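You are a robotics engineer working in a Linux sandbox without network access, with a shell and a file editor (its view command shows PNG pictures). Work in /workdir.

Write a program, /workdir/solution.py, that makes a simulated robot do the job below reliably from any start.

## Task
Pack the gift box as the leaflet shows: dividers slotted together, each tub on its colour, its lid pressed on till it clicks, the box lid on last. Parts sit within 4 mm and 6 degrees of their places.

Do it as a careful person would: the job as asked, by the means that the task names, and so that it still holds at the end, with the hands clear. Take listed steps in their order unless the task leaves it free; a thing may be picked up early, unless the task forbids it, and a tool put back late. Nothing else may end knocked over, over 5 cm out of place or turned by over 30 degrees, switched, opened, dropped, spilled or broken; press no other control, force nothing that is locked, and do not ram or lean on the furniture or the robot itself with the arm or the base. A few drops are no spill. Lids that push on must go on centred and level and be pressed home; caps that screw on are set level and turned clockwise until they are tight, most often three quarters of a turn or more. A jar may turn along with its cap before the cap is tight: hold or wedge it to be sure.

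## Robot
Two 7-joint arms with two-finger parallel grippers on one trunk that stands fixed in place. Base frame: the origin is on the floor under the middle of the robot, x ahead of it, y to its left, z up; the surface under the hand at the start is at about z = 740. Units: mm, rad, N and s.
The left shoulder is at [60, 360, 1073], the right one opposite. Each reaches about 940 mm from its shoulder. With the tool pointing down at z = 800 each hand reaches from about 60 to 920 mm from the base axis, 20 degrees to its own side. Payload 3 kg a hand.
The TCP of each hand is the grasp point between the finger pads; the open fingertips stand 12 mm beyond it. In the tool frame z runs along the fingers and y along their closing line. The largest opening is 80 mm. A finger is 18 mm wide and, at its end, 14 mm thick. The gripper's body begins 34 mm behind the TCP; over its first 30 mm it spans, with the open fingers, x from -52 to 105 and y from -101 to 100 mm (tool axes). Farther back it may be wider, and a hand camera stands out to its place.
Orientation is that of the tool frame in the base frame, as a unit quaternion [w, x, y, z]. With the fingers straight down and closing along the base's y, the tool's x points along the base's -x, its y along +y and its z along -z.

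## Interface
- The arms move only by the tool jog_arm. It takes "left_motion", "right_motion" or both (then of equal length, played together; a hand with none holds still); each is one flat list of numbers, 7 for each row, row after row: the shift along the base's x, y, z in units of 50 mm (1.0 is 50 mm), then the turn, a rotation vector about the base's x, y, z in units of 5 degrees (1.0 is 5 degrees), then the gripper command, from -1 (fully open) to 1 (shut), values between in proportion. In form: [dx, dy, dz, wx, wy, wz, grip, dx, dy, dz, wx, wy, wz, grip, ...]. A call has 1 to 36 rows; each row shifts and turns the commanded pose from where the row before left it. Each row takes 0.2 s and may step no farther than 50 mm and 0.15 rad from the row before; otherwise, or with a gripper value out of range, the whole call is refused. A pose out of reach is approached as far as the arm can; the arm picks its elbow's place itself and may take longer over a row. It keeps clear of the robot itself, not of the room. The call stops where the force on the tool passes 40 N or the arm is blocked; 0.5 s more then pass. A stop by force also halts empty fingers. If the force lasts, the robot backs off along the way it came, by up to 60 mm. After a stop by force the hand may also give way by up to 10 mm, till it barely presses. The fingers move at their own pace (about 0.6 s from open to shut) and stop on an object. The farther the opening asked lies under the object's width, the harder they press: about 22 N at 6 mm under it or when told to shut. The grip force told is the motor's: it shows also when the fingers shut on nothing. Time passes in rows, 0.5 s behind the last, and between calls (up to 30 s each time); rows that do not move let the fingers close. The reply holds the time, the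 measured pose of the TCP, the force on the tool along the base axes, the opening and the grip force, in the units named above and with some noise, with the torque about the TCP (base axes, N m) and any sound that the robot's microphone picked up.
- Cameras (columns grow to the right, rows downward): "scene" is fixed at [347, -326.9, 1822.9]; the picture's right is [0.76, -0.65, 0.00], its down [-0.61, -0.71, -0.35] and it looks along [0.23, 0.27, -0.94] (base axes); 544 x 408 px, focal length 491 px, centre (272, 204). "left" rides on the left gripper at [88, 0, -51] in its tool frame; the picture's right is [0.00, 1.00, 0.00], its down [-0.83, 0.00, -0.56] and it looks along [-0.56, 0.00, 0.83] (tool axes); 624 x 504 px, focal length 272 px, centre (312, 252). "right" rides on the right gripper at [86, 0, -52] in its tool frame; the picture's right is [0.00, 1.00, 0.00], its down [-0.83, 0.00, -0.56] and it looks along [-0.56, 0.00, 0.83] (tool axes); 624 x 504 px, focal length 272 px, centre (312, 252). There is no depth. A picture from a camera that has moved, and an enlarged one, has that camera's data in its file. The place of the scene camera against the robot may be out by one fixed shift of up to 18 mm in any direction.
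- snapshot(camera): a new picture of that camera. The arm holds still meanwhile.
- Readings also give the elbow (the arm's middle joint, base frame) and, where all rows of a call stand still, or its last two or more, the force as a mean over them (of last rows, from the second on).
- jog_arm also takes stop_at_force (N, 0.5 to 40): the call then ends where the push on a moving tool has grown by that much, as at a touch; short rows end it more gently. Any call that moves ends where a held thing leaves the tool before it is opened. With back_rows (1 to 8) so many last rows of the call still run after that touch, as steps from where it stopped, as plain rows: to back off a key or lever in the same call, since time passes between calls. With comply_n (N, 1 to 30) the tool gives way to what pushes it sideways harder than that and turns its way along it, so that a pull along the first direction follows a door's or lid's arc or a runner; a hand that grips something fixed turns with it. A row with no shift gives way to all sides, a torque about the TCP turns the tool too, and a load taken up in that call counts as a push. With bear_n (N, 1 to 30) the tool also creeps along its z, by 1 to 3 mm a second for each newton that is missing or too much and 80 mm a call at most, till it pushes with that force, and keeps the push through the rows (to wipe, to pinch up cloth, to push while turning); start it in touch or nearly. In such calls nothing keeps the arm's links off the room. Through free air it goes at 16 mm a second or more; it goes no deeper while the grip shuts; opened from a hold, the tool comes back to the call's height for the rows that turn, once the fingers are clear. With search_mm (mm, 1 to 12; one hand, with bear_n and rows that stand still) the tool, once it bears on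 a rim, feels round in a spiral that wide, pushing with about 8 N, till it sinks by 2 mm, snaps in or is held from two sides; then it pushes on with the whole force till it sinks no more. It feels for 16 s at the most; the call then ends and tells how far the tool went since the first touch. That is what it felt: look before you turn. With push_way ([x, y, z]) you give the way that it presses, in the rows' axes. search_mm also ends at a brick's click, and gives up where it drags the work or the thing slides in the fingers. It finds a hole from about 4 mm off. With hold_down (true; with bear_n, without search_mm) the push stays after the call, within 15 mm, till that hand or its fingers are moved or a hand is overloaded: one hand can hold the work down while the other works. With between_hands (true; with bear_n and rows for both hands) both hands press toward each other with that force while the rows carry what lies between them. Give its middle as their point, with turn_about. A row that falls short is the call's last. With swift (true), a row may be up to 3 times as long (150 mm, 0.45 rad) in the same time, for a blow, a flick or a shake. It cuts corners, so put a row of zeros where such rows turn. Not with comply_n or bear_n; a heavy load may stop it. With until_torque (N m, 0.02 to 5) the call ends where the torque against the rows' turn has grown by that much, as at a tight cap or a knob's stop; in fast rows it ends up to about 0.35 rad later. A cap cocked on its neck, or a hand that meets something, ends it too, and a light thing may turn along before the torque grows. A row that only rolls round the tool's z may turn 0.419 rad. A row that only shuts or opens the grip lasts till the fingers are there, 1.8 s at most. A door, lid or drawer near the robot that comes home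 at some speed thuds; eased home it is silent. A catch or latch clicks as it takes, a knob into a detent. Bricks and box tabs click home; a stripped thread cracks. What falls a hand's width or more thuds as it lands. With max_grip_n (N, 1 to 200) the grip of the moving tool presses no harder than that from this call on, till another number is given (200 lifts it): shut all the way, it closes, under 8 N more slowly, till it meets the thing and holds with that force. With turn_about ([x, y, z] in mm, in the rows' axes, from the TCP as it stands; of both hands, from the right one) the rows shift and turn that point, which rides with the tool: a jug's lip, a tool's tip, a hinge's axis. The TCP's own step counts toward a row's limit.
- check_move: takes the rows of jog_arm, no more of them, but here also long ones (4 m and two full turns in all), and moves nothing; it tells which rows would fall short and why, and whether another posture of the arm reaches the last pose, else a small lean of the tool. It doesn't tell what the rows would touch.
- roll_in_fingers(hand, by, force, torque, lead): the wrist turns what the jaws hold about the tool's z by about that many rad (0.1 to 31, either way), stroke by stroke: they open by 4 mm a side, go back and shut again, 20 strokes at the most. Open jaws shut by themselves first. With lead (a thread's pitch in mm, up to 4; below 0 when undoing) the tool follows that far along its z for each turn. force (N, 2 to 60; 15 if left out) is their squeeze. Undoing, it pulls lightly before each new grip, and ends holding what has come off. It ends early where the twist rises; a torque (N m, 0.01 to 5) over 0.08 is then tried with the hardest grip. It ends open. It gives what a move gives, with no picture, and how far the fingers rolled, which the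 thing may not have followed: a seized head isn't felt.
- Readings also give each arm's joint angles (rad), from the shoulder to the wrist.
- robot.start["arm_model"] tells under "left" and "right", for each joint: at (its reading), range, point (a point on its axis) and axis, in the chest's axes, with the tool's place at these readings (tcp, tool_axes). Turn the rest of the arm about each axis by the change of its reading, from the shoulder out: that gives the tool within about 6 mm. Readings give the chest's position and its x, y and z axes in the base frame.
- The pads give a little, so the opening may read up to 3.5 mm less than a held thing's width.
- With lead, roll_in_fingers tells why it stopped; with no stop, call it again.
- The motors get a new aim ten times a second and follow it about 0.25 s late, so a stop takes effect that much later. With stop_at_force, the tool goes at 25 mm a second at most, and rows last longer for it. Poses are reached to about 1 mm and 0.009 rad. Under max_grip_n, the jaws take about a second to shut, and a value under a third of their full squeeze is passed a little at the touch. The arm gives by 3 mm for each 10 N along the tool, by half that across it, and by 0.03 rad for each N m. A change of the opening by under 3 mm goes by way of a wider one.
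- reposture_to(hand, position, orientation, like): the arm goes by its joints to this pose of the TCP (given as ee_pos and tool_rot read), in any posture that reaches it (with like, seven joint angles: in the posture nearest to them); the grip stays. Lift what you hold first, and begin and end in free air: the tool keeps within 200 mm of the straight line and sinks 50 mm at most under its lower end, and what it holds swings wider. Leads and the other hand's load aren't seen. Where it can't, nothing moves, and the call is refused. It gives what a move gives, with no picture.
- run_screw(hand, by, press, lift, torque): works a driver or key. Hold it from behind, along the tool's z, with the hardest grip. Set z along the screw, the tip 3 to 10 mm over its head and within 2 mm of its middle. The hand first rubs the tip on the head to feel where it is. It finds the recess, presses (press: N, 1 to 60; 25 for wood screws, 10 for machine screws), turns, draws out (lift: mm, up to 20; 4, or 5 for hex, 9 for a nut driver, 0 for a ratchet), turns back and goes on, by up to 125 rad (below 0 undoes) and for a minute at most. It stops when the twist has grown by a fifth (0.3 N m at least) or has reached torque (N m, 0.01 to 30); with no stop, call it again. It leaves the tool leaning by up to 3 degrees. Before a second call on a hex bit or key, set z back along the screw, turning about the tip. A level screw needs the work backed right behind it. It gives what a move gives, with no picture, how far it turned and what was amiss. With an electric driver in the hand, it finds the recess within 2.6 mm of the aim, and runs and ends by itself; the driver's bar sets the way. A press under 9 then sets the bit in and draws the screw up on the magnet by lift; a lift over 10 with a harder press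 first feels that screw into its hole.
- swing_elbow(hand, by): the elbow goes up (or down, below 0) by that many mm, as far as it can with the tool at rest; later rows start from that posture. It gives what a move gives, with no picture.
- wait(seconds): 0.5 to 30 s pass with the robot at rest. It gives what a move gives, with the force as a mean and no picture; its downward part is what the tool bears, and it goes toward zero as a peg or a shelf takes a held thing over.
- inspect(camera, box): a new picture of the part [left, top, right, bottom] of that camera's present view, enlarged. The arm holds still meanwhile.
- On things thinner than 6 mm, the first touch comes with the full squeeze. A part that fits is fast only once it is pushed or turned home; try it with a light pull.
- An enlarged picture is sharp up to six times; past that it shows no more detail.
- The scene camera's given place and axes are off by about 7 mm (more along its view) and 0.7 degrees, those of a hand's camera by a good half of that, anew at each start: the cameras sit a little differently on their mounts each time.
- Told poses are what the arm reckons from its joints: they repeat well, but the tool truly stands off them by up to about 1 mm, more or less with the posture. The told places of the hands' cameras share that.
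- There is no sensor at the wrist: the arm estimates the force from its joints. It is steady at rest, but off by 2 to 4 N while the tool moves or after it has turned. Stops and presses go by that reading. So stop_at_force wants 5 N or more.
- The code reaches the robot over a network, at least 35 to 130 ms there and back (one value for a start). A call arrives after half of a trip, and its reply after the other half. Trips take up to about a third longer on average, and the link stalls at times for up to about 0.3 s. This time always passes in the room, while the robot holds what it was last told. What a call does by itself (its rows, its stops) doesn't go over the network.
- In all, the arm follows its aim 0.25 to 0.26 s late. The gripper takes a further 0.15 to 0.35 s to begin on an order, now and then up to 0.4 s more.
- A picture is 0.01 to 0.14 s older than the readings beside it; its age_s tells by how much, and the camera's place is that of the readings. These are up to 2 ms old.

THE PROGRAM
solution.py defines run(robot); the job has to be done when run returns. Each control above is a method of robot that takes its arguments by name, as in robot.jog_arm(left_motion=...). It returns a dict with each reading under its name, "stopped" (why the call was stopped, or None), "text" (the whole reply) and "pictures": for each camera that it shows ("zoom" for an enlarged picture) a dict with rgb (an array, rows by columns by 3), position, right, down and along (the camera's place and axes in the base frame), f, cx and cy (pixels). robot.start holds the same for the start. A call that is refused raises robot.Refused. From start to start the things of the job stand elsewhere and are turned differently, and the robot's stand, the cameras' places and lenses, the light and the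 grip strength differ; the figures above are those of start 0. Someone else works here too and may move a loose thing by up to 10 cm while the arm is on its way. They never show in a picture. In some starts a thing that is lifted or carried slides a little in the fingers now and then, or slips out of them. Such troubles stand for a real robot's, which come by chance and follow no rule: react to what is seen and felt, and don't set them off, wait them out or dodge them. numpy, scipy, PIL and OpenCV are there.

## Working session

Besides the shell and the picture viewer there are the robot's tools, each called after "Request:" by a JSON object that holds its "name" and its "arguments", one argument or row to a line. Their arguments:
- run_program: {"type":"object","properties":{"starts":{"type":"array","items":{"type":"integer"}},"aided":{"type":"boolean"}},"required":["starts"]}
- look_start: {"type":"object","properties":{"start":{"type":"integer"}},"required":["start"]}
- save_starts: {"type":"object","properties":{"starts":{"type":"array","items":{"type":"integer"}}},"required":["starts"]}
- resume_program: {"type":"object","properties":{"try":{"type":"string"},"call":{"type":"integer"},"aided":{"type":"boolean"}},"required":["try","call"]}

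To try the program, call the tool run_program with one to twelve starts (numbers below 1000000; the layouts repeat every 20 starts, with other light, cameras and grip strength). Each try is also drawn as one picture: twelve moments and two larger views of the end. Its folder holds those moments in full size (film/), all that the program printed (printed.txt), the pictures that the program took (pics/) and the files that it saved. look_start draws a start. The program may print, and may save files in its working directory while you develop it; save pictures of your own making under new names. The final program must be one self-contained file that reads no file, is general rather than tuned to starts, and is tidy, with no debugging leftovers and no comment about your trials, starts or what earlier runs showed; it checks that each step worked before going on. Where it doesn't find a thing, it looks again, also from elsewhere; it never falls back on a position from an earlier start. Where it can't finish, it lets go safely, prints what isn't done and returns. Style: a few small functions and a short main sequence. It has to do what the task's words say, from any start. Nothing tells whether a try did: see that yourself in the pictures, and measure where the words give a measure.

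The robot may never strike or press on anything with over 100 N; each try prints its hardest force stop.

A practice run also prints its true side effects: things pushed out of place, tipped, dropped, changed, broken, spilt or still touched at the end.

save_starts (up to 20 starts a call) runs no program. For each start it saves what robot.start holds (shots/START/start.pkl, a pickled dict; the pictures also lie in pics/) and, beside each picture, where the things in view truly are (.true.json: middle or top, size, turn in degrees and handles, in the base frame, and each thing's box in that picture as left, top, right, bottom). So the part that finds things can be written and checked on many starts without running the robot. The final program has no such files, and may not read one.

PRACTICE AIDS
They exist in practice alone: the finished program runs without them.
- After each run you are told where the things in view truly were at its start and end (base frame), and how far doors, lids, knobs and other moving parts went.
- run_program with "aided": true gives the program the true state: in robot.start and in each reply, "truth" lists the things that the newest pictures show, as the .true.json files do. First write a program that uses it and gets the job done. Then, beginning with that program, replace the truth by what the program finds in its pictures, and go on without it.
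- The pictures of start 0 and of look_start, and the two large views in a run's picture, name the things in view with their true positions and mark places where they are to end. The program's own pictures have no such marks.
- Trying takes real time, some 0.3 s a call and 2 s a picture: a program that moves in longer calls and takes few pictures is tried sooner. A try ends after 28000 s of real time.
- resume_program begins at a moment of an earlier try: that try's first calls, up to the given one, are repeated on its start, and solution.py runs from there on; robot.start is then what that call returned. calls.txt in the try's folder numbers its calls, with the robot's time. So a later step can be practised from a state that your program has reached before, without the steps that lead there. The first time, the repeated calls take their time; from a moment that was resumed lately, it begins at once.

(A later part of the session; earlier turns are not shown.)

```bash
cd /workdir; cat src/g_job.py; cat dev/build.sh dev/wrap.py; cat dev/t23.py
```

```text
# ---------------------------------------------------------------- the job


def standing(view, shape, region, trays):
    """The round things of a shape in view, each at the height of the table or of the tray under it."""
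    found = []
    for pose in find(view, shape, TABLE + FLOOR / 2, region, count=14 if shape is LID else 6):
        on_tray = any(np.all(np.abs(where(inv(tray) @ pose)[:2]) < TRAY.size[:2]) for tray in trays)
        found.append(fit([view], shape, shift(*where(pose)[:2], TABLE + FLOOR * on_tray), [4, 4, 0, 0, 0, 0], 3)[0])
    return found


def loose_things(bench, arm, attempt):
    """What stands round the box on this arm's side, as (shape, pose)."""
    view = bench.survey(arm, attempt).without([apply(bench.box, block((-71, 71), (-105, 105), (0, 52)))])
    x, y, _ = where(bench.box)
    region = (x - 300, x + 380, *((y - 250, y + 700) if arm is bench.left else (y - 750, y + 100)))
    trays = find(view.unshaded(), TRAY, TABLE, region, TURNS, 3)
    things = [(TRAY, pose) for pose in trays]
    if arm is bench.left:
        for shape in set(TUBS.values()) - {part.shape for part in bench.packed}:
            things += [(shape, pose) for pose in standing(view, shape, region, trays)[:1]]
    else:
        things += [(LID, pose) for pose in standing(view, LID, region, trays)]
        for pose in find(view, BOX_LID, TABLE, region, TURNS, 3)[:1]:
            things += [(BOX_LID, pose), (BOW, pose)]
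    return things


def pick_easiest(bench, attempt, parts):
    """Of the loose round things that these parts could be, picks the one with most room for the hand."""
    fixed = [(BOX, bench.box)] + [(part.shape, bench.box @ part.seat) for part in bench.packed]
    for _ in range(3):
        things, choices = loose_things(bench, parts[0].arm, attempt), []
        for part, (shape, pose) in product(parts, things):
            if shape is part.shape:
                obstacles = fixed + [thing for thing in things if thing[1] is not pose]
                choices.append((*roomiest(part, pose, obstacles), part, obstacles))
        need(choices, f"no {parts[0].shape.name} is to be seen")
        pose, room, part, obstacles = best_of(choices)
        if room > 1:
            part = leaning(part, pose, bench.box @ part.seat)
            pick(part, sight(part, pose))
            return part
        need(part.shape is LID, f"there is no room to take the {part.shape.name}")
        nudge(part, pose, obstacles)
    raise Setback("there is no room to take a tub lid")


def pack_divider(bench, attempt, shape, seat):
    part = Part(shape, seat, bench.left, tool_at((-71 if shape is LONG else -35, 0, 23)),
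                width=2, opening=20, depth=26, lookout=(0, -20, 62), side_view=(heading(seat) + 90, 300, 0), sag=36)
    bench.park(bench.right)
    part.arm.opening = 80
    part.arm.move(tool_at(bench.near_box(*[(40, 280, 190), (90, 330, 230), (0, 230, 160)][attempt % 3]), 0, 5))
    x, y, _ = where(bench.box)
    found = find(part.arm.look(), shape, TABLE + 8, (x, x + 300, y + 150, y + 450), TURNS - 90)
    need(found, f"no {shape.name} is to be seen")
    pick(part, sight(part, found[0]))
    place(bench, part)
    bench.packed.append(part)


def pack_tub(bench, attempt):
    parts = [Part(TUBS[name], cell @ turn(z=-45), bench.left, tool_at((0, 0, 39.5)),
                  width=51, opening=70, depth=26, lookout=(0, 0, 58))
             for name, cell in bench.cells.items() if all(part.shape is not TUBS[name] for part in bench.packed)]
    part = pick_easiest(bench, attempt, parts)
    place(bench, part)
    bench.packed.append(part)


def close_tub(bench, attempt, name):
    tub = next(part for part in bench.packed if part.shape is TUBS[name])
    part = Part(LID, bench.cells[name] @ shift(z=34.5) @ turn(z=45), bench.right, tool_at((0, 0, 14)),
                width=53, opening=61, depth=12, lookout=(30, 0, 58))
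    part = pick_easiest(bench, attempt, [part])
    place(bench, part, tub)
    bench.packed.append(replace(part, depth=tub.depth))


def close_box(bench, attempt):
    part = Part(BOX_LID, shift(z=15), bench.right, tool_at((0, 0, 52), 90),
                width=22, opening=40, depth=36, lookout=(0, 0, 70), side_view=(-50, 340, 20))
    found = [pose for shape, pose in loose_things(bench, part.arm, attempt) if shape is BOX_LID]
    need(found, "the box lid is not to be seen")
    pick(part, sight(part, found[0]))
    place(bench, part)
    bench.packed.append(part)


def confirm(bench, attempt):
    """Sees that the part packed last sits in its place, and sets it anew as long as it does not."""
    part = bench.packed[-1]
    for _ in range(3):
        views = look_over(bench, part, shift(z=20 * attempt) @ bench.box @ part.seat)
        if part.shape is not BOX_LID:
            bench.refind_box(views)
        seat = bench.box @ part.seat
        if part.shape in DIVIDERS:
            pose, match = refit(views, part.shape.top_edge(), seat, [0.5, 3, 4, 0, 2, 1])
        else:
            pose, match = refit(views, part.shape, seat, [4, 4, 3, 2, 2, 0 if part.shape.rounding else 2])
        need(match > 0.35, f"the {part.shape.name} is not seen in its place")
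        if gap(pose, seat) < 3 and where(pose)[2] < where(seat)[2] + 4 and tilt(pose) < 4:
            return
        pick(part, upright(pose))
        place(bench, part)
    raise Setback(f"the {part.shape.name} does not stay in its place")


def recover(bench):
    """Empties the hands, draws them back and looks whether the box has been moved."""
    for arm in (bench.left, bench.right):
        put_back(arm)
        bench.park(arm)
    if bench.cells and all(part.shape is not BOX_LID for part in bench.packed):
        bench.refind_box([bench.survey(bench.left, 2)])


def persist(bench, action, *details):
    """Tries a step till it works; returns whether it did."""
    for attempt in range(6):
        try:
            if attempt:
                recover(bench)
            action(bench, attempt, *details)
            return True
        except bench.troubles as setback:
            print("Setback:", setback)
    return False


def run(robot):
    bench = Bench(robot)
    steps = [("long divider", pack_divider, LONG, shift(z=FLOOR) @ turn(z=-90)),
             *[("short divider", pack_divider, SHORT, shift(0, y, FLOOR)) for y in (-34.2, 34.2)],
             *[("tub", pack_tub)] * len(TUBS),
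             *[(f"lid on the {name} tub", close_tub, name) for name in TUBS],
             ("box lid", close_box)]
    if persist(bench, get_ready):
        for _ in range(len(steps) + 2):
            if not steps or not persist(bench, *steps[0][1:]):
                break
            if persist(bench, confirm):
                steps.pop(0)
            else:
                bench.packed.pop()
    for arm in (bench.left, bench.right):
        with suppress(*bench.troubles):
            put_back(arm)
            bench.park(arm)
    print("Not done: " + ", ".join(name for name, *_ in steps) if steps else "The gift box is packed.")
#!/bin/sh
cd /workdir
cat src/*.py > solution.py
[ "$1" = final ] || cat dev/wrap.py >> solution.py
python -c "import ast;ast.parse(open('/workdir/solution.py').read())"


# ================================================================ DEV ONLY
import pickle as _pk, time as _tm, sys as _sys, traceback as _tb
np.set_printoptions(precision=1, suppress=True, linewidth=200)
_LOG = open('log.txt', 'w'); _CALLS = []; _STATE = {'truth': None, 'pic': 0, 'quiet': 0, 'fits': []}
def _log(*a): print(*a, file=_LOG, flush=True)
class _Rec:
    def __init__(s, r):
        s.r = r; s.start = r.start; s.Refused = r.Refused; _CALLS.append(('start', {}, s.pack(r.start)))
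    def pack(s, rep):
        rep = dict(rep)
        rep['pictures'] = {k: {**v, 'rgb': cv2.imencode('.png', v['rgb'], [cv2.IMWRITE_PNG_COMPRESSION, 1])[1]} for k, v in (rep.get('pictures') or {}).items()}
        return rep
    def __getattr__(s, n):
        def call(**kw):
            rep = getattr(s.r, n)(**kw); _CALLS.append((n, kw, s.pack(rep)))
            if rep.get('truth'):
                _STATE['truth'] = rep['truth']
            if n in ('snapshot', 'inspect'): _STATE['pic'] = len(_CALLS) - 1; _log(f'  #{len(_CALLS)-1} {n} {kw}')
            elif n != 'check_move':
                h = 'left' if 'left_motion' in kw or kw.get('hand') == 'left' else 'right'
                heard = [l for l in rep['text'].split('\n') if 'heard' in l]
                if len(kw) > 1 and 'max_grip_n' not in kw or rep['stopped'] or heard or _VERB:
                    _log(f'  #{len(_CALLS)-1} t={rep["t"]} {h}', rep[h + '_ee_pos'], 'F', rep[h + '_contact_force'], 'w', rep[h + '_gripper_width'], {k: v for k, v in kw.items() if 'motion' not in k and n == 'jog_arm'} or n, (rep['stopped'] or '')[20:70], *heard)
            return rep
        return call
_VERB = False; _STOP = 0
def _truth_err(shape, pose):
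    if getattr(shape, 'frame', None) is not None: pose = pose @ inv(shape.frame); shape = shape.orig
    nm = {'box': 'gift box', 'box lid': 'gift box lid'}.get(shape.name, shape.name)
    c = apply(pose, (0, 0, {'box lid': 27.5}.get(shape.name, shape.size[2] / 2)))
    ts = [t for t in _STATE['truth'] or [] if t['name'] == nm]
    if not ts: return ''
    t = min(ts, key=lambda t: np.linalg.norm(c - t['centre']))
    dy = (heading(pose) - t['yaw'] - (90 if 'box' in nm else 0) + 90) % 180 - 90
    return f'err {c - t["centre"]} ' + ('' if shape.rounding else f'dyaw {dy:.1f} ') + f'ttilt {t["tilt"]}'
_FITS = []
_sf = Shape.seen_from
def _sf2(self, frame):
    s = _sf(self, frame); object.__setattr__(s, 'frame', frame); object.__setattr__(s, 'orig', self); return s
Shape.seen_from = _sf2
_look = Arm.look
def _l(self):
    v = _look(self); v.n = _STATE['pic']; return v
Arm.look = _l
def _wrapfit(f):
    def g(views, shape, pose, freedom, *doubt):
        t0 = _tm.process_time()
        p, m = f(views, shape, pose, freedom, *doubt)
        who = _sys._getframe(1).f_code.co_name
        ret = p, m
        if getattr(shape, 'frame', None) is not None: pose, p, shape = pose @ inv(shape.frame), p @ inv(shape.frame), shape.orig
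        if who not in ('find', '<genexpr>', '<listcomp>', 'standing', 'refit'):
            _log(f'    fit {who} {shape.name} m={m:.2f} at', where(p), f'h={heading(p):.1f} tilt={tilt(p):.1f} moved', where(np.linalg.inv(pose) @ p), _truth_err(shape, p), f'{_tm.process_time()-t0:.1f}s')
            _FITS.append(dict(who=who, views=[(v.n, cv2.imencode('.png', v.clear.astype(np.uint8))[1]) for v in views], shape=shape.name, pose=pose, freedom=freedom, doubt=doubt[:1], p=p.copy(), m=m))
        return ret
    return g
fit, refit = _wrapfit(fit), _wrapfit(refit)
_REPLAY = False
_find = find
def find(view, shape, *a, **k):
    r = _find(view, shape, *a, **k)
    if r: _log(f'    find {shape.name}', *[np.r_[where(p)[:2], heading(p)].round() for p in r])
    return r
_persist = persist
def persist(bench, action, *d):
    if _STOP and sum(isinstance(p, Part) for p in bench.packed) >= _STOP and action is not confirm: return False
    _log('==', action.__name__, *[x if isinstance(x, str) else getattr(x, 'name', '') for x in d], f'call {len(_CALLS)-1}')
    return _persist(bench, action, *d)
_need = need
def need(c, t):
    if not c: _log('!! SETBACK', t)
    _need(c, t)
_pick = pick
def pick(part, pose):
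    _log('    pick', part.shape.name, where(pose), f'yaw {heading(pose):.0f} lean {180-tilt(part.tool):.1f}'); return _pick(part, pose)
_nudge = nudge
def nudge(part, pose, obstacles):
    _log('!! NUDGE', where(pose)); return _nudge(part, pose, obstacles)
_settle = Arm.settle
def _s(self, goal):
    n = len(_CALLS); _settle(self, goal); _log(f'    settle x{len(_CALLS)-n}', np.array2string(self.way_to(goal), precision=2), 'goal', where(goal))
Arm.settle = _s
_cal = calibrate
def calibrate(bench, arm):
    _cal(bench, arm); _log('    mount', *where(arm.mount).round(2), *Rotation.from_matrix(arm.mount[:3, :3]).as_rotvec(degrees=True).round(3), 'box', where(bench.box), f'{heading(bench.box):.2f}', _truth_err(BOX, bench.box))
_run = run
def run(robot):
    t0 = _tm.time()
    try: _run(_Rec(robot))
    except Exception: _log(_tb.format_exc()); raise
    finally:
        _log('real', round(_tm.time() - t0), 'calls', len(_CALLS))
        if not _REPLAY: _pk.dump(_CALLS, open('calls.pkl', 'wb')); _pk.dump(_FITS, open('fits.pkl', 'wb'))
LOAD='abc'; exec(open('/workdir/dev/t.py').read())
def run_of_gold(view, shape, pose):
    along = np.linspace(-120, 120, 121)
    colours, seen = view.colours(apply(pose, block(along, (0,), (17,)))[None])
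    gold = norm(colours - GOLD, axis=2) < norm(colours - WOOD, axis=2)
    return np.mean((gold == (np.abs(along) < shape.size[0]))[seen])
good=[];bad=[]
for d in sorted(glob.glob('/workdir/runs/01[347]_*')):
    name=d.split('/')[-1]+'/'; R=Run(name[:-1]) if not glob.glob(d+'?') else None
    if R is None:
        R=Run.__new__(Run); import types
        g=glob.glob; glob.glob=lambda p:[d]; R.__init__(name); glob.glob=g
    for m in list(re.finditer(r'== pack_divider (\w+).*?#(\d+) snapshot',R.log,re.S)):
        n=int(m[2]); sh=LONG if m[1]=='long' else SHORT
        v=R.view(n); T=[tshape(t)[1] for t in R.truth(n) if t['name']==sh.name and t['centre'][1]>150]
        if not T: continue
        x,y,_=[t for t in R.truth(0) if t['name']=='gift box'][0]['centre']; G=[];B=[]
        for p in candidates(v,sh,748,(x,x+300,y+150,y+450),np.arange(-30,31,3)-90,12):
            q,mm=fit([v],sh,p,[8,8,1,0,0,4])
            if mm>.25: (G if min(gap(q,t) for t in T)<6 else B).append((round(mm,2),round(run_of_gold(v,sh,q),2),round(min(gap(q,t) for t in T))))
        g=max(G,default=(0,0,0)); b=max(B,key=lambda r:r[1],default=(0,0,0))
        good.append((sh is LONG,*g)); bad.append((sh is LONG,*b))
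        if g[0]<.45 or g[1]<.9: print(name,n,sh.name,g,b)
good=np.array(good);bad=np.array(bad)
for L in (1,0):
    g=good[good[:,0]==L]; b=bad[bad[:,0]==L]
    print('long' if L else 'short',len(g),'m',np.percentile(g[:,1],[0,10,50]),'gold',np.percentile(g[:,2],[0,10,50]),'bad',b[np.argsort(-b[:,2])[:6],1:].tolist())
```

```bash
cd /workdir; ls runs | tail -30; cat dev/lg.sh dev/sb.sh dev/calls.py dev/tr.py dev/stat.py dev/t.py dev/head.py
```

```text
013_start4
013_start5
013_start6
013_start7
013_start8
013_start9
014_start10
014_start11
014_start12
014_start13
014_start14
014_start15
014_start16
014_start17
014_start18
014_start19
015_start14
016_start14
017_start10
017_start12
017_start16
017_start18
017_start20
017_start21
017_start22
017_start23
017_start24
017_start25
017_start26
017_start27
#!/bin/sh
# lg.sh run from-pattern n-th lines
grep -v -e snapshot -e "find tray" /workdir/runs/$1/log.txt | awk "/$2/{n++} n>=$3" | head -$4 | sed -e "s/hand): the force on the tool changed by as m.*heard/STOP heard/" -e "s/[a-z]* hand): the force on the tool changed by as mu*c*h*/STOP/" -e "s/{'stop_at_force': /f/" -e 's/  */ /g' | cut -c1-170
#!/bin/sh
# sb.sh run before after maxlines : context of setbacks
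grep -v -e "find tray" -e "settle x1" /workdir/runs/$1/log.txt | sed -e "s/[a-z]* hand): the force on the tool changed by as.*heard/STOP heard/" -e "s/[a-z]* hand): the force on the tool changed by as.*/STOP/" -e "s/{'stop_at_force': /f/" -e "s/snapshot {'camera': /S/" -e 's/  */ /g' -e 's/\[ /[/g' -e 's/ ttilt 0//' | grep -B$2 -A$3 -e "^!!" | head -$4 | cut -c1-150
import pickle,sys
C=pickle.load(open(f'/workdir/runs/{sys.argv[1]}/calls.pkl','rb'))
for i in range(int(sys.argv[2]),int(sys.argv[3])):
    n,kw,r=C[i]
    h='left' if 'left_motion' in kw or kw.get('camera')=='left' else 'right'
    if 't' in r and h+'_ee_pos' in r: print(i,n,h,len(kw.get(h+'_motion',[]))//7,r['t'],r[h+'_ee_pos'],r[h+'_tool_rot'],r[h+'_contact_force'],r[h+'_gripper_width'],r[h+'_gripper_force'],(r['stopped'] or '')[20:60])
    else: print(i,n,h)
import pickle,sys,numpy as np
# tr.py RUN name from to : truth track
C=pickle.load(open(f'/workdir/runs/{sys.argv[1]}/calls.pkl','rb')); last=None
for i in range(int(sys.argv[3]),min(int(sys.argv[4]),len(C))):
    r=C[i][2]
    cur=[(t['name'],t['centre'],t['yaw'],t['tilt']) for t in r.get('truth') or [] if sys.argv[2] in t['name']]
    if cur and cur!=last: print(i,C[i][0][:4],r.get('t'),*cur); last=cur
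import re,sys,glob,collections,numpy as np
np.set_printoptions(precision=1,suppress=True,linewidth=200)
D=collections.defaultdict(list)
for name in sys.argv[1:]:
  for f in sorted(glob.glob(f'/workdir/runs/{name}*/log.txt')):
    run=f.split('/')[-2]; st=''; n=0
    for l in open(f):
        if l.startswith('=='): st=l.split()[1]
        m=re.match(r'  #(\d+)',l)
        if m: n=int(m[1])
        m=re.match(r'    fit (\w+) (.*?) m=(\S+) at .*tilt=(\S+) moved \[(.*?)\](?: err \[(.*?)\])?',l)
        if m:
            k=m[2] if 'tub' not in m[2] or 'lid' in m[2] else 'tub'
            mv=np.array(m[5].split(),float); e=np.array(m[6].split(),float) if m[6] else np.full(3,np.nan)
            if np.linalg.norm(e)>25: e=e*np.nan
            D[m[1],k].append((float(m[3]),float(m[4]),np.linalg.norm(mv[:2]),mv[2],np.linalg.norm(e[:2]),e[2]))
            if m[1]=='as_held' and (np.linalg.norm(mv)>3.2 or float(m[4])>3) and st!='confirm': print('SLIDE',run,n,m[2],mv,'tilt',m[4],'m',m[3])
            if m[1]=='sight' and np.linalg.norm(mv)>5 and st!='confirm': print('MOVED',run,n,m[2],mv,'m',m[3])
import warnings; warnings.simplefilter('ignore')
for k,v in sorted(D.items()):
    v=np.array(v); P=lambda i,q:np.nanpercentile(v[:,i],q)
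    print(f'{k[0]:8}{k[1]:14} n={len(v):3} m {v[:,0].min():.2f}/{np.median(v[:,0]):.2f} tilt',P(1,[50,100]),'mvxy',P(2,[50,90,100]),'mvz',P(3,[0,50,100]),'exy',P(4,[50,90,100]),'ez',P(5,[0,50,100]))
import glob,pickle,sys,time
exec(''.join(open(f).read() for f in sorted(glob.glob('/workdir/src/*.py')) if f.split('/')[-1][0] in LOAD))
np.set_printoptions(precision=2,suppress=True,linewidth=170)
def draw(view,items,out=None,sc=1.5):
    im=cv2.resize((255*(view.rgb[...,::-1]/255)**.7*(0.6+0.4*view.clear[...,None])).astype(np.uint8),None,fx=sc,fy=sc,interpolation=cv2.INTER_CUBIC)
    for shape,pose in items:
        for pc in shape.pieces:
            p,n=outline(view,pose,pc[0])
            for u in view.project(apply(pose,p)):
                if np.abs(u).max()<5000: cv2.circle(im,tuple(int(x) for x in ((u+.5)*sc-.5)*16),12,(0,255,0),-1,cv2.LINE_AA,4)
    return np.ascontiguousarray(im[::-1,::-1])
def save(ims,cols,out='a'):
    ims=list(ims)
    while len(ims)%cols: ims.append(ims[0]*0)
    cv2.imwrite(f'/workdir/view/{out}.png',np.vstack([np.hstack(ims[i:i+cols]) for i in range(0,len(ims),cols)]))
def truth(c,name):
    return [t for t in c['truth'] if t['name']==name]
def tool(c,h=None):
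    h=h or c['hand']; q=c['read'][h+'_tool_rot']; T=shift(*c['read'][h+'_ee_pos']); T[:3,:3]=Rotation.from_quat([*q[1:],q[0]]).as_matrix(); return T,c['read'][h+'_gripper_width']
def mkview(c,m,cast):
    v=View(c,m,cast); T,w=tool(c)
    return v.without([apply(T,f) for f in hand_pieces(w)])
def tshape(t):
    n=t['name']
    if n.endswith(' tub'): return TUBS[n.split()[0]],shift(*t['centre'][:2],t['foot_top_z'][0])
    if n=='tub lid': return LID,shift(*t['centre'][:2],t['foot_top_z'][0])
    sh={'gift box':BOX,'gift box lid':BOX_LID,'long divider':LONG,'short divider':SHORT}.get(n)
    return sh,shift(*t['centre'][:2],t['foot_top_z'][0])@turn(z=t['yaw']+(90 if 'box' in n else 0))
def crop(v,sh,p,sc=3,R=85,items=None):
    im=draw(v,items or [(sh,p)],sc=sc); u=v.project(apply(p,[0,0,sh.size[2]/2])); x,y=(624-u[0])*sc,(504-u[1])*sc
    return cv2.getRectSubPix(im,(int(2*R*sc),int(2*R*sc)),(float(x),float(y)))
import re
class Run:
    def __init__(s,name):
        d=glob.glob(f'/workdir/runs/{name}*')[0]; s.C=pickle.load(open(d+'/calls.pkl','rb')); s.log=open(d+'/log.txt').read()
        ms=[np.array(re.findall(r'-?\d+\.?\d*(?:e-?\d+)?',l)[:6],float) for l in s.log.split('\n') if l.startswith('    mount')]
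        s.M={'right':step(ms[-2]),'left':step(ms[-1])} if len(ms)>1 else {'right':np.eye(4),'left':np.eye(4)}
        s.cast={h:colour_cast(cv2.imdecode(s.C[0][2]['pictures'][h]['rgb'],1)) for h in s.M}
    def read(s,n):
        while 'left_ee_pos' not in s.C[n][2]: n-=1
        return s.C[n][2]
    def view(s,n,both=True):
        h=s.C[n][1]['camera']; c=dict(list(s.C[n][2]['pictures'].values())[0]); c['rgb']=cv2.imdecode(c['rgb'],1); c['read']=s.read(n); c['hand']=h
        v=mkview(c,s.M[h],s.cast[h])
        T,w=tool(c,'left' if h=='right' else 'right')
        return v.without([apply(T,f) for f in hand_pieces(w)]) if both else v
    def tool(s,n,h): return tool({'read':s.read(n)},h)[0]
    def truth(s,n): return s.C[n][2].get('truth') or []
SH={s.name:s for s in [BOX,BOX_LID,LONG,SHORT,LID,TRAY,*TUBS.values()]} if 'b' in LOAD else {}
def fits_of(R,name):
    F=pickle.load(open(glob.glob(f'/workdir/runs/{name}*')[0]+'/fits.pkl','rb'))
    return F
def fviews(R,f):
    vs=[]
    for n,m in f['views']:
        v=R.view(n); v.clear=cv2.imdecode(m,0).astype(np.float32); v.n=n; vs.append(v)
    return vs
def sview(s,cal=True):
    c=dict(s['c']); c['rgb']=cv2.imdecode(c['rgb'],1); return mkview(c,s['mount'] if cal else np.eye(4),s['cast'])
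def surveys(pat='*'):
    for f in sorted(glob.glob(f'/workdir/dev/sv/{pat}.pkl')): yield from pickle.load(open(f,'rb'))
def edge_colour(view, shape, pose):
    points, normals = outline(view, pose, shape.pieces[0][0])
    inwards = np.array([2, 3])[:, None, None] * max(0.7 * view.scale(pose), 1.0) * normals
    rgb, seen = view.read(view.project(apply(pose, points)) - inwards)
    return np.median(chroma(rgb[seen]), axis=0) - view.cast
import numpy as np
def run(robot):
    S={'r':robot.start}
    def tub():
        return [t['centre'] for t in S['r']['truth'] if 'cashew' in t['name']]
    def jog(d,op,n=1,**k):
        rows=[]
        for i in range(n): rows+=[d[0]/50/n,d[1]/50/n,d[2]/50/n,0,0,0,1-op/40]
        S['r']=robot.jog_arm(right_motion=rows,**k); return S['r']
    Z=(0,0,0)
    def show(t): print(t,tub(),S['r']['right_gripper_width'],S['r']['right_gripper_force'],S['r']['t'])
```

```bash
cd /workdir; for s in 10 18 27; do echo "=== $s"; grep -n -B8 -A3 "SETBACK" runs/017_start$s*/log.txt | cut -c1-220; done
```

```text
=== 10
141-    find almond tub [493. 416.   0.]
142-    find date tub [482.  31.  -0.]
143-  #126 snapshot {'camera': 'left'}
144-    fit sight almond tub m=0.85 at [492.4 416.7 740. ] h=-45.0 tilt=0.0 moved [-0.2 -0.1 -0. ] err [-0.6  0.7 -0.1] ttilt 0 0.0s
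145-    pick almond tub [492.4 416.7 740. ] yaw -45 lean 0.0
146-    settle x1 [-0.17  0.42  0.37 -0.41 -0.08  0.28] goal [492.4 416.7 801.5]
147-  #128 t=244.1 left [492.5, 416.3, 779.1] F [0.7, 0.3, -1.0] w 70.1 {'stop_at_force': 8} 
148-  #130 t=248.1 left [492.3, 416.3, 842.2] F [-0.7, -1.0, -2.0] w 0.0 jog_arm ft hand): the held thing left the tool; the comman
149:!! SETBACK the left hand was stopped: stopped in row 4 (left hand): the held thing left the tool; the commanded pose is now the measured one
150-  #133 snapshot {'camera': 'left'}
151-    fit fitted box m=0.68 at [620.7 -20.4 739.4] h=1.6 tilt=0.0 moved [ 1.2 -0.5 -0. ] err [ 0.7  0.6 -0.6] dyaw 0.6 ttilt 0 0.0s
152-  #135 snapshot {'camera': 'left'}
=== 18
125-    find date tub [588. 360.  -0.]
126-    find raisin tub [514. 109.   0.]
127-  #115 snapshot {'camera': 'left'}
128-    fit sight walnut tub m=0.71 at [499.1 358.5 739.8] h=-45.0 tilt=0.0 moved [-0.8 -0.8 -0.2] err [ 0.1  0.5 -0.3] ttilt 0 0.0s
129-    pick walnut tub [499.1 358.5 739.8] yaw -45 lean 0.0
130-    settle x1 [-0.    0.4   0.24 -0.21  0.09  0.03] goal [499.1 358.5 801.3]
131-  #117 t=220.0 left [498.5, 358.3, 779.8] F [-0.4, 0.1, -0.1] w 69.4 {'stop_at_force': 8} 
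132-  #119 t=223.7 left [498.2, 358.1, 841.0] F [-0.5, 2.1, -2.2] w 0.0 jog_arm ft hand): the held thing left the tool; the comman
133:!! SETBACK the left hand was stopped: stopped in row 4 (left hand): the held thing left the tool; the commanded pose is now the measured one
134-  #122 snapshot {'camera': 'left'}
135-    fit fitted box m=0.59 at [629.4 -68.5 739.3] h=-0.0 tilt=0.0 moved [ 0.5 -0.7  0. ] err [ 0.4 -0.5 -0.7] dyaw -0.0 ttilt 0 0.1s
136-  #124 snapshot {'camera': 'left'}
--
424-  #398 snapshot {'camera': 'right'}
425-    fit sight box lid m=0.54 at [ 762.7 -389.1  740. ] h=6.4 tilt=0.0 moved [-1.2 -3.3 -0. ] err [-0.3 -4.1  0.5] dyaw 0.4 ttilt 0 0.1s
426-  #400 snapshot {'camera': 'right'}
427-    fit sight box lid m=0.52 at [ 762.3 -386.   740. ] h=6.3 tilt=0.0 moved [-0.   3.1 -0. ] err [-0.7 -1.   0.5] dyaw 0.3 ttilt 0 0.1s
428-  #402 snapshot {'camera': 'right'}
429-    fit sight box lid m=0.51 at [ 762.5 -389.3  740. ] h=6.5 tilt=0.0 moved [-0.2 -3.3 -0. ] err [-0.5 -4.3  0.5] dyaw 0.5 ttilt 0 0.1s
430-  #404 snapshot {'camera': 'right'}
431-    fit sight box lid m=0.46 at [ 763.8 -388.8  740. ] h=6.6 tilt=0.0 moved [ 1.4  0.3 -0. ] err [ 0.8 -3.8  0.5] dyaw 0.6 ttilt 0 0.1s
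432:!! SETBACK the box lid is not where it was
433-  #407 t=713.6 left [519.8, 99.2, 1059.6] F [2.2, 1.4, -1.6] w 79.9 reposture_to 
434-  #408 snapshot {'camera': 'left'}
435-    fit fitted box m=0.62 at [629.4 -69.2 739.7] h=-0.2 tilt=0.0 moved [-0.2  1.1 -0. ] err [ 0.4 -0.2 -0.3] dyaw -0.2 ttilt 0 0.0s
=== 27
155-  #142 snapshot {'camera': 'left'}
156-    fit sight almond tub m=0.85 at [550.   64.5 740. ] h=-45.0 tilt=0.0 moved [-1.8  2.8  0. ] err [-1.   0.5 -0.1] ttilt 0 0.0s
157-  #144 snapshot {'camera': 'left'}
158-    fit sight almond tub m=0.84 at [550.2  64.5 739.9] h=-45.0 tilt=0.0 moved [ 0.2  0.1 -0.1] err [-0.8  0.5 -0.2] ttilt 0 0.0s
159-    pick almond tub [550.2  64.5 739.9] yaw -45 lean 0.0
160-    settle x1 [ 0.34  0.45  0.11  0.12 -0.3   0.03] goal [550.2  64.5 801.4]
161-  #146 t=262.4 left [549.7, 65.0, 779.5] F [-2.1, 0.0, -0.2] w 70.0 {'stop_at_force': 8} 
162-  #148 t=266.5 left [549.8, 64.8, 841.6] F [0.5, 0.8, -0.6] w 0.0 jog_arm ft hand): the held thing left the tool; the comman
163:!! SETBACK the left hand was stopped: stopped in row 4 (left hand): the held thing left the tool; the commanded pose is now the measured one
164-  #151 t=273.2 left [559.6, 137.3, 1059.7] F [-0.8, 3.3, -1.2] w 79.9 reposture_to 
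165-  #152 snapshot {'camera': 'left'}
166-    fit fitted box m=0.65 at [669.6 -33.8 739.4] h=0.4 tilt=0.0 moved [ 0.  -1.2 -0. ] err [-1.4 -1.8 -0.6] dyaw 0.4 ttilt 0 0.0s
--
230-    find tray [611. 248.   0.]
231-    find raisin tub [572. 171.   0.]
232-  #209 snapshot {'camera': 'left'}
233-    fit sight raisin tub m=0.76 at [572.4 174.6 743.8] h=-45.0 tilt=0.0 moved [-1.6  2.5 -0.2] err [-0.6  0.6 -0.3] ttilt 0 0.0s
234-    pick raisin tub [572.4 174.6 743.8] yaw -45 lean 0.0
235-    settle x2 [-0.5  -0.23  0.6  -0.27  0.24  0.03] goal [572.4 174.6 805.3]
236-  #212 t=370.5 left [572.0, 174.8, 783.7] F [-0.6, 1.9, -1.4] w 70.0 {'stop_at_force': 8} 
237-  #214 t=374.0 left [571.9, 174.8, 844.8] F [-0.4, -0.6, -0.9] w 0.0 jog_arm ft hand): the held thing left the tool; the comman
238:!! SETBACK the left hand was stopped: stopped in row 4 (left hand): the held thing left the tool; the commanded pose is now the measured one
239-  #217 snapshot {'camera': 'left'}
240-    fit fitted box m=0.64 at [670.2 -33.8 739.8] h=0.3 tilt=0.0 moved [-0.2 -1.   0. ] err [-0.8 -0.8 -0.2] dyaw 0.3 ttilt 0 0.0s
241-  #219 snapshot {'camera': 'left'}
```

```bash
cd /workdir; grep -n "^==" runs/017_start18/log.txt | tail -16; awk '/#29[0-9] /{p=1} p' runs/017_start18/log.txt | grep -v -e snapshot -e "find " | head -64 | sed -e "s/[a-z]* hand): the force on the tool changed by as mu*c*h*/STOP/" -e "s/{'stop_at_force': /f/" -e 's/  */ /g' | cut -c1-170
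```

```text
217:== pack_tub call 190
231:== confirm call 205
235:== close_tub pistachio call 207
253:== confirm call 226
257:== close_tub walnut call 228
274:== confirm call 246
289:== close_tub almond call 261
305:== confirm call 276
357:== close_tub date call 336
375:== confirm call 356
379:== close_tub cashew call 358
395:== confirm call 373
399:== close_tub raisin call 375
416:== confirm call 392
420:== close_box call 394
450:== confirm call 426
 fit fitted box m=0.90 at [629.5 -70.2 739.8] h=0.0 tilt=0.0 moved [0.3 0.2 0.1] err [ 0.5 -1.2 -0.2] dyaw 0.0 ttilt 0 0.0s
 fit confirm tub lid m=0.87 at [660.9 -67.2 778.7] h=45.0 tilt=0.8 moved [0.3 4. 0.4] err [-3.1 68.9 0.2] ttilt 0 0.0s
 pick tub lid [661. -67. 778.7] yaw 45 lean 0.0
 settle x1 [-0.04 0.07 -0.17 0.15 -0.06 -0. ] goal [661. -67. 814.7]
 #293 t=520.3 right [661.1, -67.3, 792.6] F [-0.5, 0.7, 1.0] w 60.5 f8} 
 fit as_held tub lid m=0.77 at [684.9 -49.2 836.1] h=45.0 tilt=1.2 moved [-0.1 -0.4 0.1] err [20.9 86.9 57.6] ttilt 0 0.0s
 fit fitted box m=0.79 at [629.3 -70.2 739.9] h=-0.0 tilt=0.0 moved [-0.2 0. 0.1] err [ 0.3 -1.2 -0.1] dyaw -0.0 ttilt 0 0.0s
 settle x1 [-0.14 0.07 -0.86 0.24 -0.38 -0.06] goal [663. -70.1 824.3]
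 #299 t=530.2 right [664.0, -69.7, 792.6] F [-0.7, -0.7, -2.1] w 52.9 f7} STOP
 fit fitted box m=0.88 at [629.8 -70.4 739.7] h=-0.0 tilt=0.0 moved [ 0.5 -0.2 -0.3] err [ 0.8 -1.4 -0.3] dyaw -0.0 ttilt 0 0.0s
 fit confirm tub lid m=0.88 at [661.9 -67.1 778.5] h=45.0 tilt=0.9 moved [1. 3.7 0.3] err [-2. 68.9 -0. ] ttilt 0 0.0s
 pick tub lid [662.1 -67. 778.5] yaw 45 lean 0.0
 settle x1 [-0.23 0.01 0.37 0.19 -0.17 -0.03] goal [662.1 -67. 814.5]
 #306 t=540.1 right [662.4, -66.8, 792.8] F [-1.4, -0.2, 0.8] w 60.5 f8} 
 fit as_held tub lid m=0.77 at [685.1 -51. 835.8] h=45.0 tilt=1.5 moved [-0.8 -0.6 -0.1] err [21.2 85.2 57.3] ttilt 0 0.0s
 fit fitted box m=0.88 at [629.5 -70.4 739.7] h=-0.0 tilt=0.0 moved [-0.3 0. 0.1] err [ 0.5 -1.4 -0.3] dyaw -0.0 ttilt 0 0.0s
 settle x1 [-0.61 -0.45 -0.84 0.14 -0.14 0.42] goal [663.4 -69.6 824.4]
 #312 t=549.7 right [664.0, -68.6, 792.9] F [-0.8, 0.2, 0.2] w 52.9 f7} STOP
 #318 t=559.9 right [600.5, -450.5, 1000.5] F [1.1, -0.5, -0.6] w 63.6 reposture_to 
 #320 t=563.7 left [519.3, 99.9, 1059.7] F [1.1, 2.5, -0.6] w 79.9 reposture_to 
 fit fitted box m=0.66 at [629.8 -69. 739.7] h=-0.3 tilt=0.0 moved [ 0.3 1.4 -0. ] err [ 0.8 0. -0.3] dyaw -0.3 ttilt 0 0.0s
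 fit fitted box m=0.80 at [629.6 -70.1 739.8] h=0.0 tilt=0.0 moved [-0.2 -1.1 0. ] err [ 0.6 -1.1 -0.2] dyaw 0.0 ttilt 0 0.0s
 fit confirm tub lid m=0.88 at [661.5 -65.9 778.7] h=45.0 tilt=0.7 moved [1.5 4.5 0.5] err [-2.5 70.2 0.2] ttilt 0 0.0s
 pick tub lid [661.6 -65.8 778.7] yaw 45 lean 0.0
 settle x1 [ 0.05 0.25 0.52 0.21 0.09 -0.28] goal [661.6 -65.8 814.7]
 #325 t=573.2 right [661.1, -65.7, 793.0] F [1.6, -0.6, 0.0] w 61.2 f8} 
 fit as_held tub lid m=0.74 at [684.4 -49.8 835.6] h=44.8 tilt=1.3 moved [-0.6 -0.6 -0.7] err [20.5 86.3 57.1] ttilt 0 0.0s
 fit fitted box m=0.85 at [629.6 -70.2 739.8] h=-0.0 tilt=0.0 moved [-0. -0.1 0.1] err [ 0.6 -1.2 -0.2] dyaw -0.0 ttilt 0 0.0s
 settle x1 [ 0.23 0.2 0.14 0.28 -0.07 -0.28] goal [663.3 -69.6 825. ]
 #331 t=583.4 right [664.6, -69.0, 793.2] F [-0.2, -0.9, -0.7] w 53.1 f7} STOP
 fit fitted box m=0.86 at [629.5 -70.2 739.6] h=0.0 tilt=0.0 moved [-0.1 -0. -0.3] err [ 0.5 -1.2 -0.4] dyaw 0.0 ttilt 0 0.0s
 fit confirm tub lid m=0.86 at [664.7 -69.9 778.3] h=45.0 tilt=0.7 moved [ 1.1 -0.7 0.2] err [ 0.8 66.1 -0.2] ttilt 0 0.0s
== close_tub date call 336
 #339 t=596.8 right [589.2, -410.1, 1059.0] F [1.3, 1.1, -1.0] w 79.7 reposture_to 
 fit sight tub lid m=0.86 at [ 603.1 -416.8 743.8] h=45.0 tilt=0.0 moved [ 0.3 1. -0.2] err [ 0.1 -0.8 -0.7] ttilt 0 0.0s
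 pick tub lid [ 603.1 -416.8 743.8] yaw 45 lean 0.0
 settle x2 [ 0.3 -0.78 -0.12 0.19 -0.17 -0.39] goal [ 603.1 -416.8 779.8]
 #345 t=607.4 right [602.9, -417.6, 757.2] F [-0.6, -0.7, -0.1] w 60.6 f8} 
 fit as_held tub lid m=0.70 at [617.1 -48.5 837.3] h=45.2 tilt=1.2 moved [ 0.4 -0.6 1.4] err [ 0.2 -1.5 -0.2] ttilt 0 0.0s
 fit fitted box m=0.83 at [629.4 -70.4 739.6] h=-0.0 tilt=0.0 moved [-0.1 -0.2 -0. ] err [ 0.4 -1.4 -0.4] dyaw -0.0 ttilt 0 0.0s
 fit place date tub m=0.87 at [594. -70.4 743.6] h=-45.0 tilt=0.0 moved [-1. -1. 0.1] err [-0. -1.4 -0.5] ttilt 0 0.0s
 settle x1 [-0.84 -0.02 0.47 0.16 -0.1 0.32] goal [593.2 -70.4 808.7]
 #351 t=618.0 right [593.6, -69.7, 792.4] F [-3.0, 0.2, 2.6] w 52.2 f7} STOP
 #352 t=619.6 right [592.9, -70.3, 791.0] F [2.5, 1.7, 14.0] w 52.2 f30} heard: snap
== confirm call 356
 fit fitted box m=0.85 at [629.5 -70.2 739.6] h=0.0 tilt=0.0 moved [ 0.1 0.2 -0. ] err [ 0.5 -1.2 -0.4] dyaw 0.0 ttilt 0 0.0s
 fit confirm tub lid m=0.90 at [593.4 -70.7 778.5] h=45.0 tilt=0.9 moved [-1.7 1.2 0.4] err [ 0.5 -1.6 -0. ] ttilt 0 0.0s
== close_tub cashew call 358
 fit sight tub lid m=0.89 at [ 603. -265.1 744. ] h=45.0 tilt=0.0 moved [-0.3 0.5 0. ] err [-0. -1.1 -0.5] ttilt 0 0.0s
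 pick tub lid [ 603. -265.1 744. ] yaw 45 lean 0.0
 settle x1 [ 0.39 -0.27 0.1 0. -0. -0.13] goal [ 603. -265.1 780. ]
 #364 t=639.6 right [603.4, -265.6, 758.8] F [-2.5, -1.4, 1.1] w 60.9 f8} 
 fit as_held tub lid m=0.74 at [685.2 18.8 835.2] h=45.4 tilt=0.9 moved [ 0.2 -0.7 -0.4] err [ 0.2 -1.1 -0.3] ttilt 0 0.0s
 fit fitted box m=0.77 at [629.6 -70.5 739.5] h=0.1 tilt=0.0 moved [ 0.1 -0.2 -0. ] err [ 0.6 -1.5 -0.5] dyaw 0.1 ttilt 0 0.0s
 fit place cashew tub m=0.83 at [664.5 -2.3 743.7] h=-44.9 tilt=0.0 moved [0.5 0.8 0.2] err [ 0.5 -1.3 -0.4] ttilt 0 0.0s
 settle x1 [ 0.37 0.59 0.05 -0.08 -0.26 0.03] goal [663.7 -2.1 810.5]
 #370 t=650.4 right [664.6, -1.5, 793.3] F [0.2, -0.7, -1.6] w 52.2 f7} STOP heard: snap
== confirm call 373
 fit fitted box m=0.62 at [629.5 -70.4 739.6] h=0.0 tilt=0.0 moved [-0.1 0. 0.1] err [ 0.5 -1.4 -0.4] dyaw 0.0 ttilt 0 0.0s
 fit confirm tub lid m=0.86 at [665.5 -1.5 778.2] h=45.0 tilt=0.7 moved [ 2.1 -0.8 0.1] err [ 0.5 -1.5 -0.3] ttilt 0 0.0s
== close_tub raisin call 375
 fit sight tub lid m=0.90 at [ 522.9 -265. 743.9] h=45.0 tilt=0.0 moved [-0.1 0.7 -0.1] err [-0.1 -1. -0.6] ttilt 0 0.0s
 pick tub lid [ 522.9 -265. 743.9] yaw 45 lean 0.0
 settle x1 [ 0.13 0.21 0. 0.17 0.19 -0.28] goal [ 522.9 -265. 779.9]
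```

```bash
cd /workdir; python dev/calls.py 017_start18 268 336 | cut -c1-170; python dev/tr.py 017_start18 "almond" 268 337
```

```text
268 jog_arm right 3 480.8 [524.1, -539.0, 754.6] [0.0, -0.383, 0.924, 0.0] [-0.9, -0.5, -1.1] 53.1 31.3 
269 jog_arm right 4 482.1 [524.3, -539.1, 815.5] [0.0, -0.383, 0.924, 0.0] [1.3, 0.4, -0.3] 52.9 30.5 
270 jog_arm right 19 486.6 [683.8, -48.5, 850.3] [0.0, -0.383, 0.924, 0.0] [-0.3, 0.5, -0.9] 52.9 30.5 
271 snapshot right
272 jog_arm right 4 488.3 [662.7, -70.1, 810.9] [0.006, -0.383, 0.924, 0.003] [-1.1, 0.0, 0.7] 52.9 30.2 
273 jog_arm right 11 490.9 [662.3, -70.7, 792.8] [0.01, -0.383, 0.924, 0.005] [0.1, 0.5, -0.3] 52.9 31.1 ight hand): the force on the tool change
274 jog_arm right 3 492.1 [662.2, -70.8, 792.8] [0.01, -0.383, 0.924, 0.005] [0.9, 0.3, -0.2] 53.6 7.1 
275 jog_arm right 3 493.7 [662.2, -70.8, 792.7] [0.01, -0.383, 0.924, 0.005] [1.1, -0.3, -0.5] 63.6 0.4 
276 jog_arm right 4 495.1 [661.7, -70.5, 840.4] [0.01, -0.383, 0.924, 0.005] [1.8, 1.2, -0.7] 63.6 0.0 
277 jog_arm right 4 496.5 [684.6, -48.8, 851.0] [0.0, -0.383, 0.924, 0.0] [-1.2, 1.3, -1.7] 63.6 0.0 
278 snapshot right
279 jog_arm right 4 498.1 [660.3, -67.5, 813.8] [0.0, -0.379, 0.926, 0.0] [2.9, -0.1, -1.1] 60.6 0.0 
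280 jog_arm right 10 500.7 [660.7, -67.7, 792.5] [0.0, -0.383, 0.924, 0.0] [-0.1, 0.1, -0.2] 60.6 0.1 
281 jog_arm right 3 502.3 [660.6, -67.7, 792.6] [0.0, -0.383, 0.924, 0.0] [-0.5, 0.2, 0.0] 52.9 31.3 
282 jog_arm right 4 503.7 [660.6, -67.3, 853.8] [0.0, -0.383, 0.924, 0.0] [-1.3, -0.3, -0.4] 52.9 30.6 
283 jog_arm right 3 504.9 [684.5, -49.5, 849.3] [-0.001, -0.383, 0.924, 0.0] [-1.5, -0.2, -1.5] 52.9 31.1 
284 snapshot right
285 jog_arm right 4 506.5 [662.5, -71.1, 825.4] [0.007, -0.384, 0.923, 0.003] [-2.1, 1.0, 1.2] 52.9 31.3 
286 jog_arm right 16 510.2 [663.3, -70.0, 792.4] [0.006, -0.384, 0.923, 0.003] [2.3, -1.1, -0.9] 52.9 30.7 ight hand): the force on the tool change
287 jog_arm right 3 511.4 [663.3, -70.0, 792.5] [0.006, -0.384, 0.923, 0.003] [2.3, -0.7, -1.5] 53.5 6.8 
288 jog_arm right 3 513.0 [663.2, -70.0, 792.4] [0.006, -0.384, 0.923, 0.003] [1.7, -0.9, -1.8] 63.6 0.1 
289 jog_arm right 4 514.4 [663.1, -70.1, 840.5] [0.006, -0.384, 0.923, 0.003] [-0.1, 0.4, -3.0] 63.6 0.2 
290 jog_arm right 3 515.6 [684.7, -48.9, 849.4] [0.001, -0.383, 0.924, 0.0] [-0.9, -0.5, -1.9] 63.6 0.0 
291 snapshot right
292 jog_arm right 4 517.7 [661.0, -67.1, 814.9] [-0.001, -0.383, 0.924, -0.001] [0.5, -1.3, -1.2] 60.5 0.1 
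293 jog_arm right 10 520.3 [661.1, -67.3, 792.6] [0.002, -0.383, 0.924, 0.001] [-0.5, 0.7, 1.0] 60.5 0.1 
294 jog_arm right 3 522.2 [661.0, -67.3, 792.6] [0.002, -0.383, 0.924, 0.001] [0.2, 0.3, 1.3] 53.1 30.4 
295 jog_arm right 4 523.6 [661.0, -67.2, 854.7] [0.002, -0.383, 0.924, 0.001] [0.8, 1.5, -1.4] 52.9 30.8 
296 jog_arm right 3 524.8 [684.7, -48.9, 850.0] [0.0, -0.383, 0.924, 0.001] [0.0, 0.2, -1.5] 52.9 30.8 
297 snapshot right
298 jog_arm right 4 526.4 [663.1, -70.2, 825.2] [0.006, -0.383, 0.924, 0.004] [-0.4, 0.2, 1.0] 52.9 31.3 
299 jog_arm right 16 530.2 [664.0, -69.7, 792.6] [0.015, -0.383, 0.923, 0.004] [-0.7, -0.7, -2.1] 52.9 30.3 ight hand): the force on the tool change
300 jog_arm right 3 531.4 [664.0, -69.7, 792.6] [0.015, -0.383, 0.923, 0.004] [-0.7, -0.3, -2.3] 53.5 6.0 
301 jog_arm right 3 532.8 [664.0, -69.7, 792.5] [0.015, -0.383, 0.923, 0.004] [-0.8, 0.2, -2.4] 63.6 0.0 
302 jog_arm right 4 534.2 [663.9, -69.3, 839.7] [0.015, -0.383, 0.923, 0.005] [-1.2, -0.9, -2.0] 63.6 0.0 
303 jog_arm right 3 535.4 [684.1, -49.2, 851.0] [0.001, -0.384, 0.924, 0.002] [0.6, 1.7, -0.8] 63.6 0.2 
304 snapshot right
305 jog_arm right 4 537.5 [662.3, -67.0, 814.1] [-0.002, -0.383, 0.924, -0.001] [0.4, 0.6, -1.6] 60.5 0.1 
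306 jog_arm right 10 540.1 [662.4, -66.8, 792.8] [-0.002, -0.383, 0.924, -0.001] [-1.4, -0.2, 0.8] 60.5 0.0 
307 jog_arm right 3 541.7 [662.7, -67.0, 792.8] [0.002, -0.383, 0.924, -0.002] [-1.8, 1.0, -0.2] 52.9 31.5 
308 jog_arm right 4 543.1 [662.2, -66.6, 854.0] [0.002, -0.383, 0.924, -0.002] [-1.9, -0.7, -0.9] 52.9 30.3 
309 jog_arm right 3 544.3 [685.2, -49.9, 849.9] [0.0, -0.383, 0.924, -0.001] [-0.8, -1.5, -2.2] 52.9 30.9 
310 snapshot right
311 jog_arm right 4 545.9 [664.0, -69.2, 825.2] [0.01, -0.379, 0.925, 0.004] [0.9, 0.2, -0.6] 52.9 31.1 
312 jog_arm right 16 549.7 [664.0, -68.6, 792.9] [0.014, -0.383, 0.923, 0.005] [-0.8, 0.2, 0.2] 52.9 31.0 ight hand): the force on the tool change
313 jog_arm right 3 550.9 [664.0, -68.6, 792.9] [0.014, -0.383, 0.923, 0.005] [-0.4, 0.7, 0.2] 53.5 6.7 
314 jog_arm right 3 552.5 [664.0, -68.6, 792.8] [0.014, -0.383, 0.923, 0.005] [-0.8, 1.5, -0.4] 63.6 0.0 
315 jog_arm right 4 553.9 [663.7, -68.6, 839.9] [0.014, -0.383, 0.923, 0.005] [-1.3, 0.7, -1.8] 63.6 0.1 
316 jog_arm right 3 555.1 [663.8, -68.6, 839.8] [0.014, -0.383, 0.923, 0.005] [-0.6, 0.2, -1.3] 63.6 0.1 
317 jog_arm right 16 558.9 [600.4, -450.6, 1000.7] [0.001, -0.003, 1.0, 0.0] [1.3, -0.5, -0.7] 63.6 0.0 
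318 reposture_to right 0 559.9 [600.5, -450.5, 1000.5] [0.001, -0.003, 1.0, 0.0] [1.1, -0.5, -0.6] 63.6 0.0 
319 jog_arm left 10 562.5 [519.2, 99.6, 1059.8] [-0.043, -0.001, 0.999, -0.002] [1.2, 2.4, -1.5] 79.9 0.1 
320 reposture_to right 0 563.7 [600.4, -450.6, 1000.5] [0.001, -0.003, 1.0, 0.0] [0.1, -0.1, 0.3] 63.6 0.1 
321 snapshot left
322 jog_arm right 16 568.3 [685.3, -48.3, 870.8] [-0.001, -0.38, 0.925, 0.001] [-0.6, 0.4, -0.9] 63.6 0.1 
323 snapshot right
324 jog_arm right 5 570.6 [661.5, -66.0, 814.2] [0.0, -0.385, 0.923, -0.002] [-2.0, -0.5, 1.3] 61.2 0.0 
325 jog_arm right 10 573.2 [661.1, -65.7, 793.0] [0.0, -0.381, 0.925, -0.002] [1.6, -0.6, 0.0] 61.2 0.2 
326 jog_arm right 3 575.3 [661.0, -65.8, 793.3] [0.001, -0.381, 0.925, 0.002] [0.3, -0.5, -1.9] 53.1 30.9 
327 jog_arm right 4 576.7 [661.3, -66.0, 854.4] [0.001, -0.381, 0.925, 0.002] [0.2, 0.2, -3.5] 53.1 31.1 
328 jog_arm right 3 577.9 [684.4, -49.0, 850.3] [0.001, -0.381, 0.925, -0.001] [-0.4, 1.1, -3.0] 53.1 31.2 
329 snapshot right
330 jog_arm right 4 579.5 [663.1, -69.8, 824.9] [0.009, -0.385, 0.923, 0.003] [1.1, 0.3, -1.4] 53.1 31.1 
331 jog_arm right 16 583.4 [664.6, -69.0, 793.2] [0.01, -0.381, 0.924, 0.006] [-0.2, -0.9, -0.7] 53.1 31.5 ight hand): the force on the tool change
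332 jog_arm right 3 584.6 [664.6, -69.0, 793.2] [0.01, -0.381, 0.924, 0.006] [0.4, -1.1, -1.4] 53.6 6.8 
333 jog_arm right 3 586.2 [664.6, -69.0, 793.2] [0.01, -0.381, 0.924, 0.006] [0.0, -0.8, -0.8] 63.6 0.0 
334 jog_arm right 4 587.6 [664.5, -68.7, 840.0] [0.011, -0.381, 0.924, 0.006] [1.4, -1.0, -1.4] 63.6 0.0 
335 jog_arm right 4 589.0 [684.9, -49.1, 871.2] [0.0, -0.381, 0.925, 0.001] [1.4, 0.0, -0.6] 63.6 0.0 
268 jog_ 480.8 ('almond tub', [663.0, -69.0, 765.0], -126.0, 0)
273 jog_ 490.9 ('almond tub', [664.0, -69.0, 765.0], -126.0, 1)
275 jog_ 493.7 ('almond tub', [660.0, -65.0, 765.0], -125.0, 0)
276 jog_ 495.1 ('almond tub', [660.0, -66.0, 765.0], -125.0, 0)
281 jog_ 502.3 ('almond tub', [661.0, -67.0, 765.0], -125.0, 0)
282 jog_ 503.7 ('almond tub', [661.0, -66.0, 826.0], -125.0, 0)
283 jog_ 504.9 ('almond tub', [685.0, -48.0, 822.0], -125.0, 0)
285 jog_ 506.5 ('almond tub', [664.0, -69.0, 798.0], -125.0, 1)
286 jog_ 510.2 ('almond tub', [664.0, -69.0, 765.0], -125.0, 0)
288 jog_ 513.0 ('almond tub', [661.0, -65.0, 765.0], -125.0, 0)
294 jog_ 522.2 ('almond tub', [662.0, -66.0, 765.0], -125.0, 0)
295 jog_ 523.6 ('almond tub', [662.0, -66.0, 827.0], -125.0, 0)
296 jog_ 524.8 ('almond tub', [685.0, -48.0, 823.0], -125.0, 0)
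298 jog_ 526.4 ('almond tub', [664.0, -69.0, 798.0], -125.0, 1)
299 jog_ 530.2 ('almond tub', [665.0, -68.0, 765.0], -125.0, 0)
301 jog_ 532.8 ('almond tub', [662.0, -65.0, 765.0], -124.0, 0)
307 jog_ 541.7 ('almond tub', [663.0, -66.0, 765.0], -125.0, 0)
308 jog_ 543.1 ('almond tub', [662.0, -66.0, 826.0], -125.0, 0)
309 jog_ 544.3 ('almond tub', [685.0, -49.0, 822.0], -125.0, 0)
311 jog_ 545.9 ('almond tub', [665.0, -68.0, 797.0], -125.0, 1)
312 jog_ 549.7 ('almond tub', [664.0, -68.0, 765.0], -125.0, 0)
314 jog_ 552.5 ('almond tub', [661.0, -64.0, 765.0], -124.0, 0)
326 jog_ 575.3 ('almond tub', [661.0, -65.0, 765.0], -124.0, 0)
327 jog_ 576.7 ('almond tub', [661.0, -65.0, 826.0], -124.0, 0)
328 jog_ 577.9 ('almond tub', [685.0, -48.0, 822.0], -124.0, 0)
330 jog_ 579.5 ('almond tub', [664.0, -68.0, 797.0], -123.0, 1)
331 jog_ 583.4 ('almond tub', [665.0, -68.0, 765.0], -124.0, 0)
```

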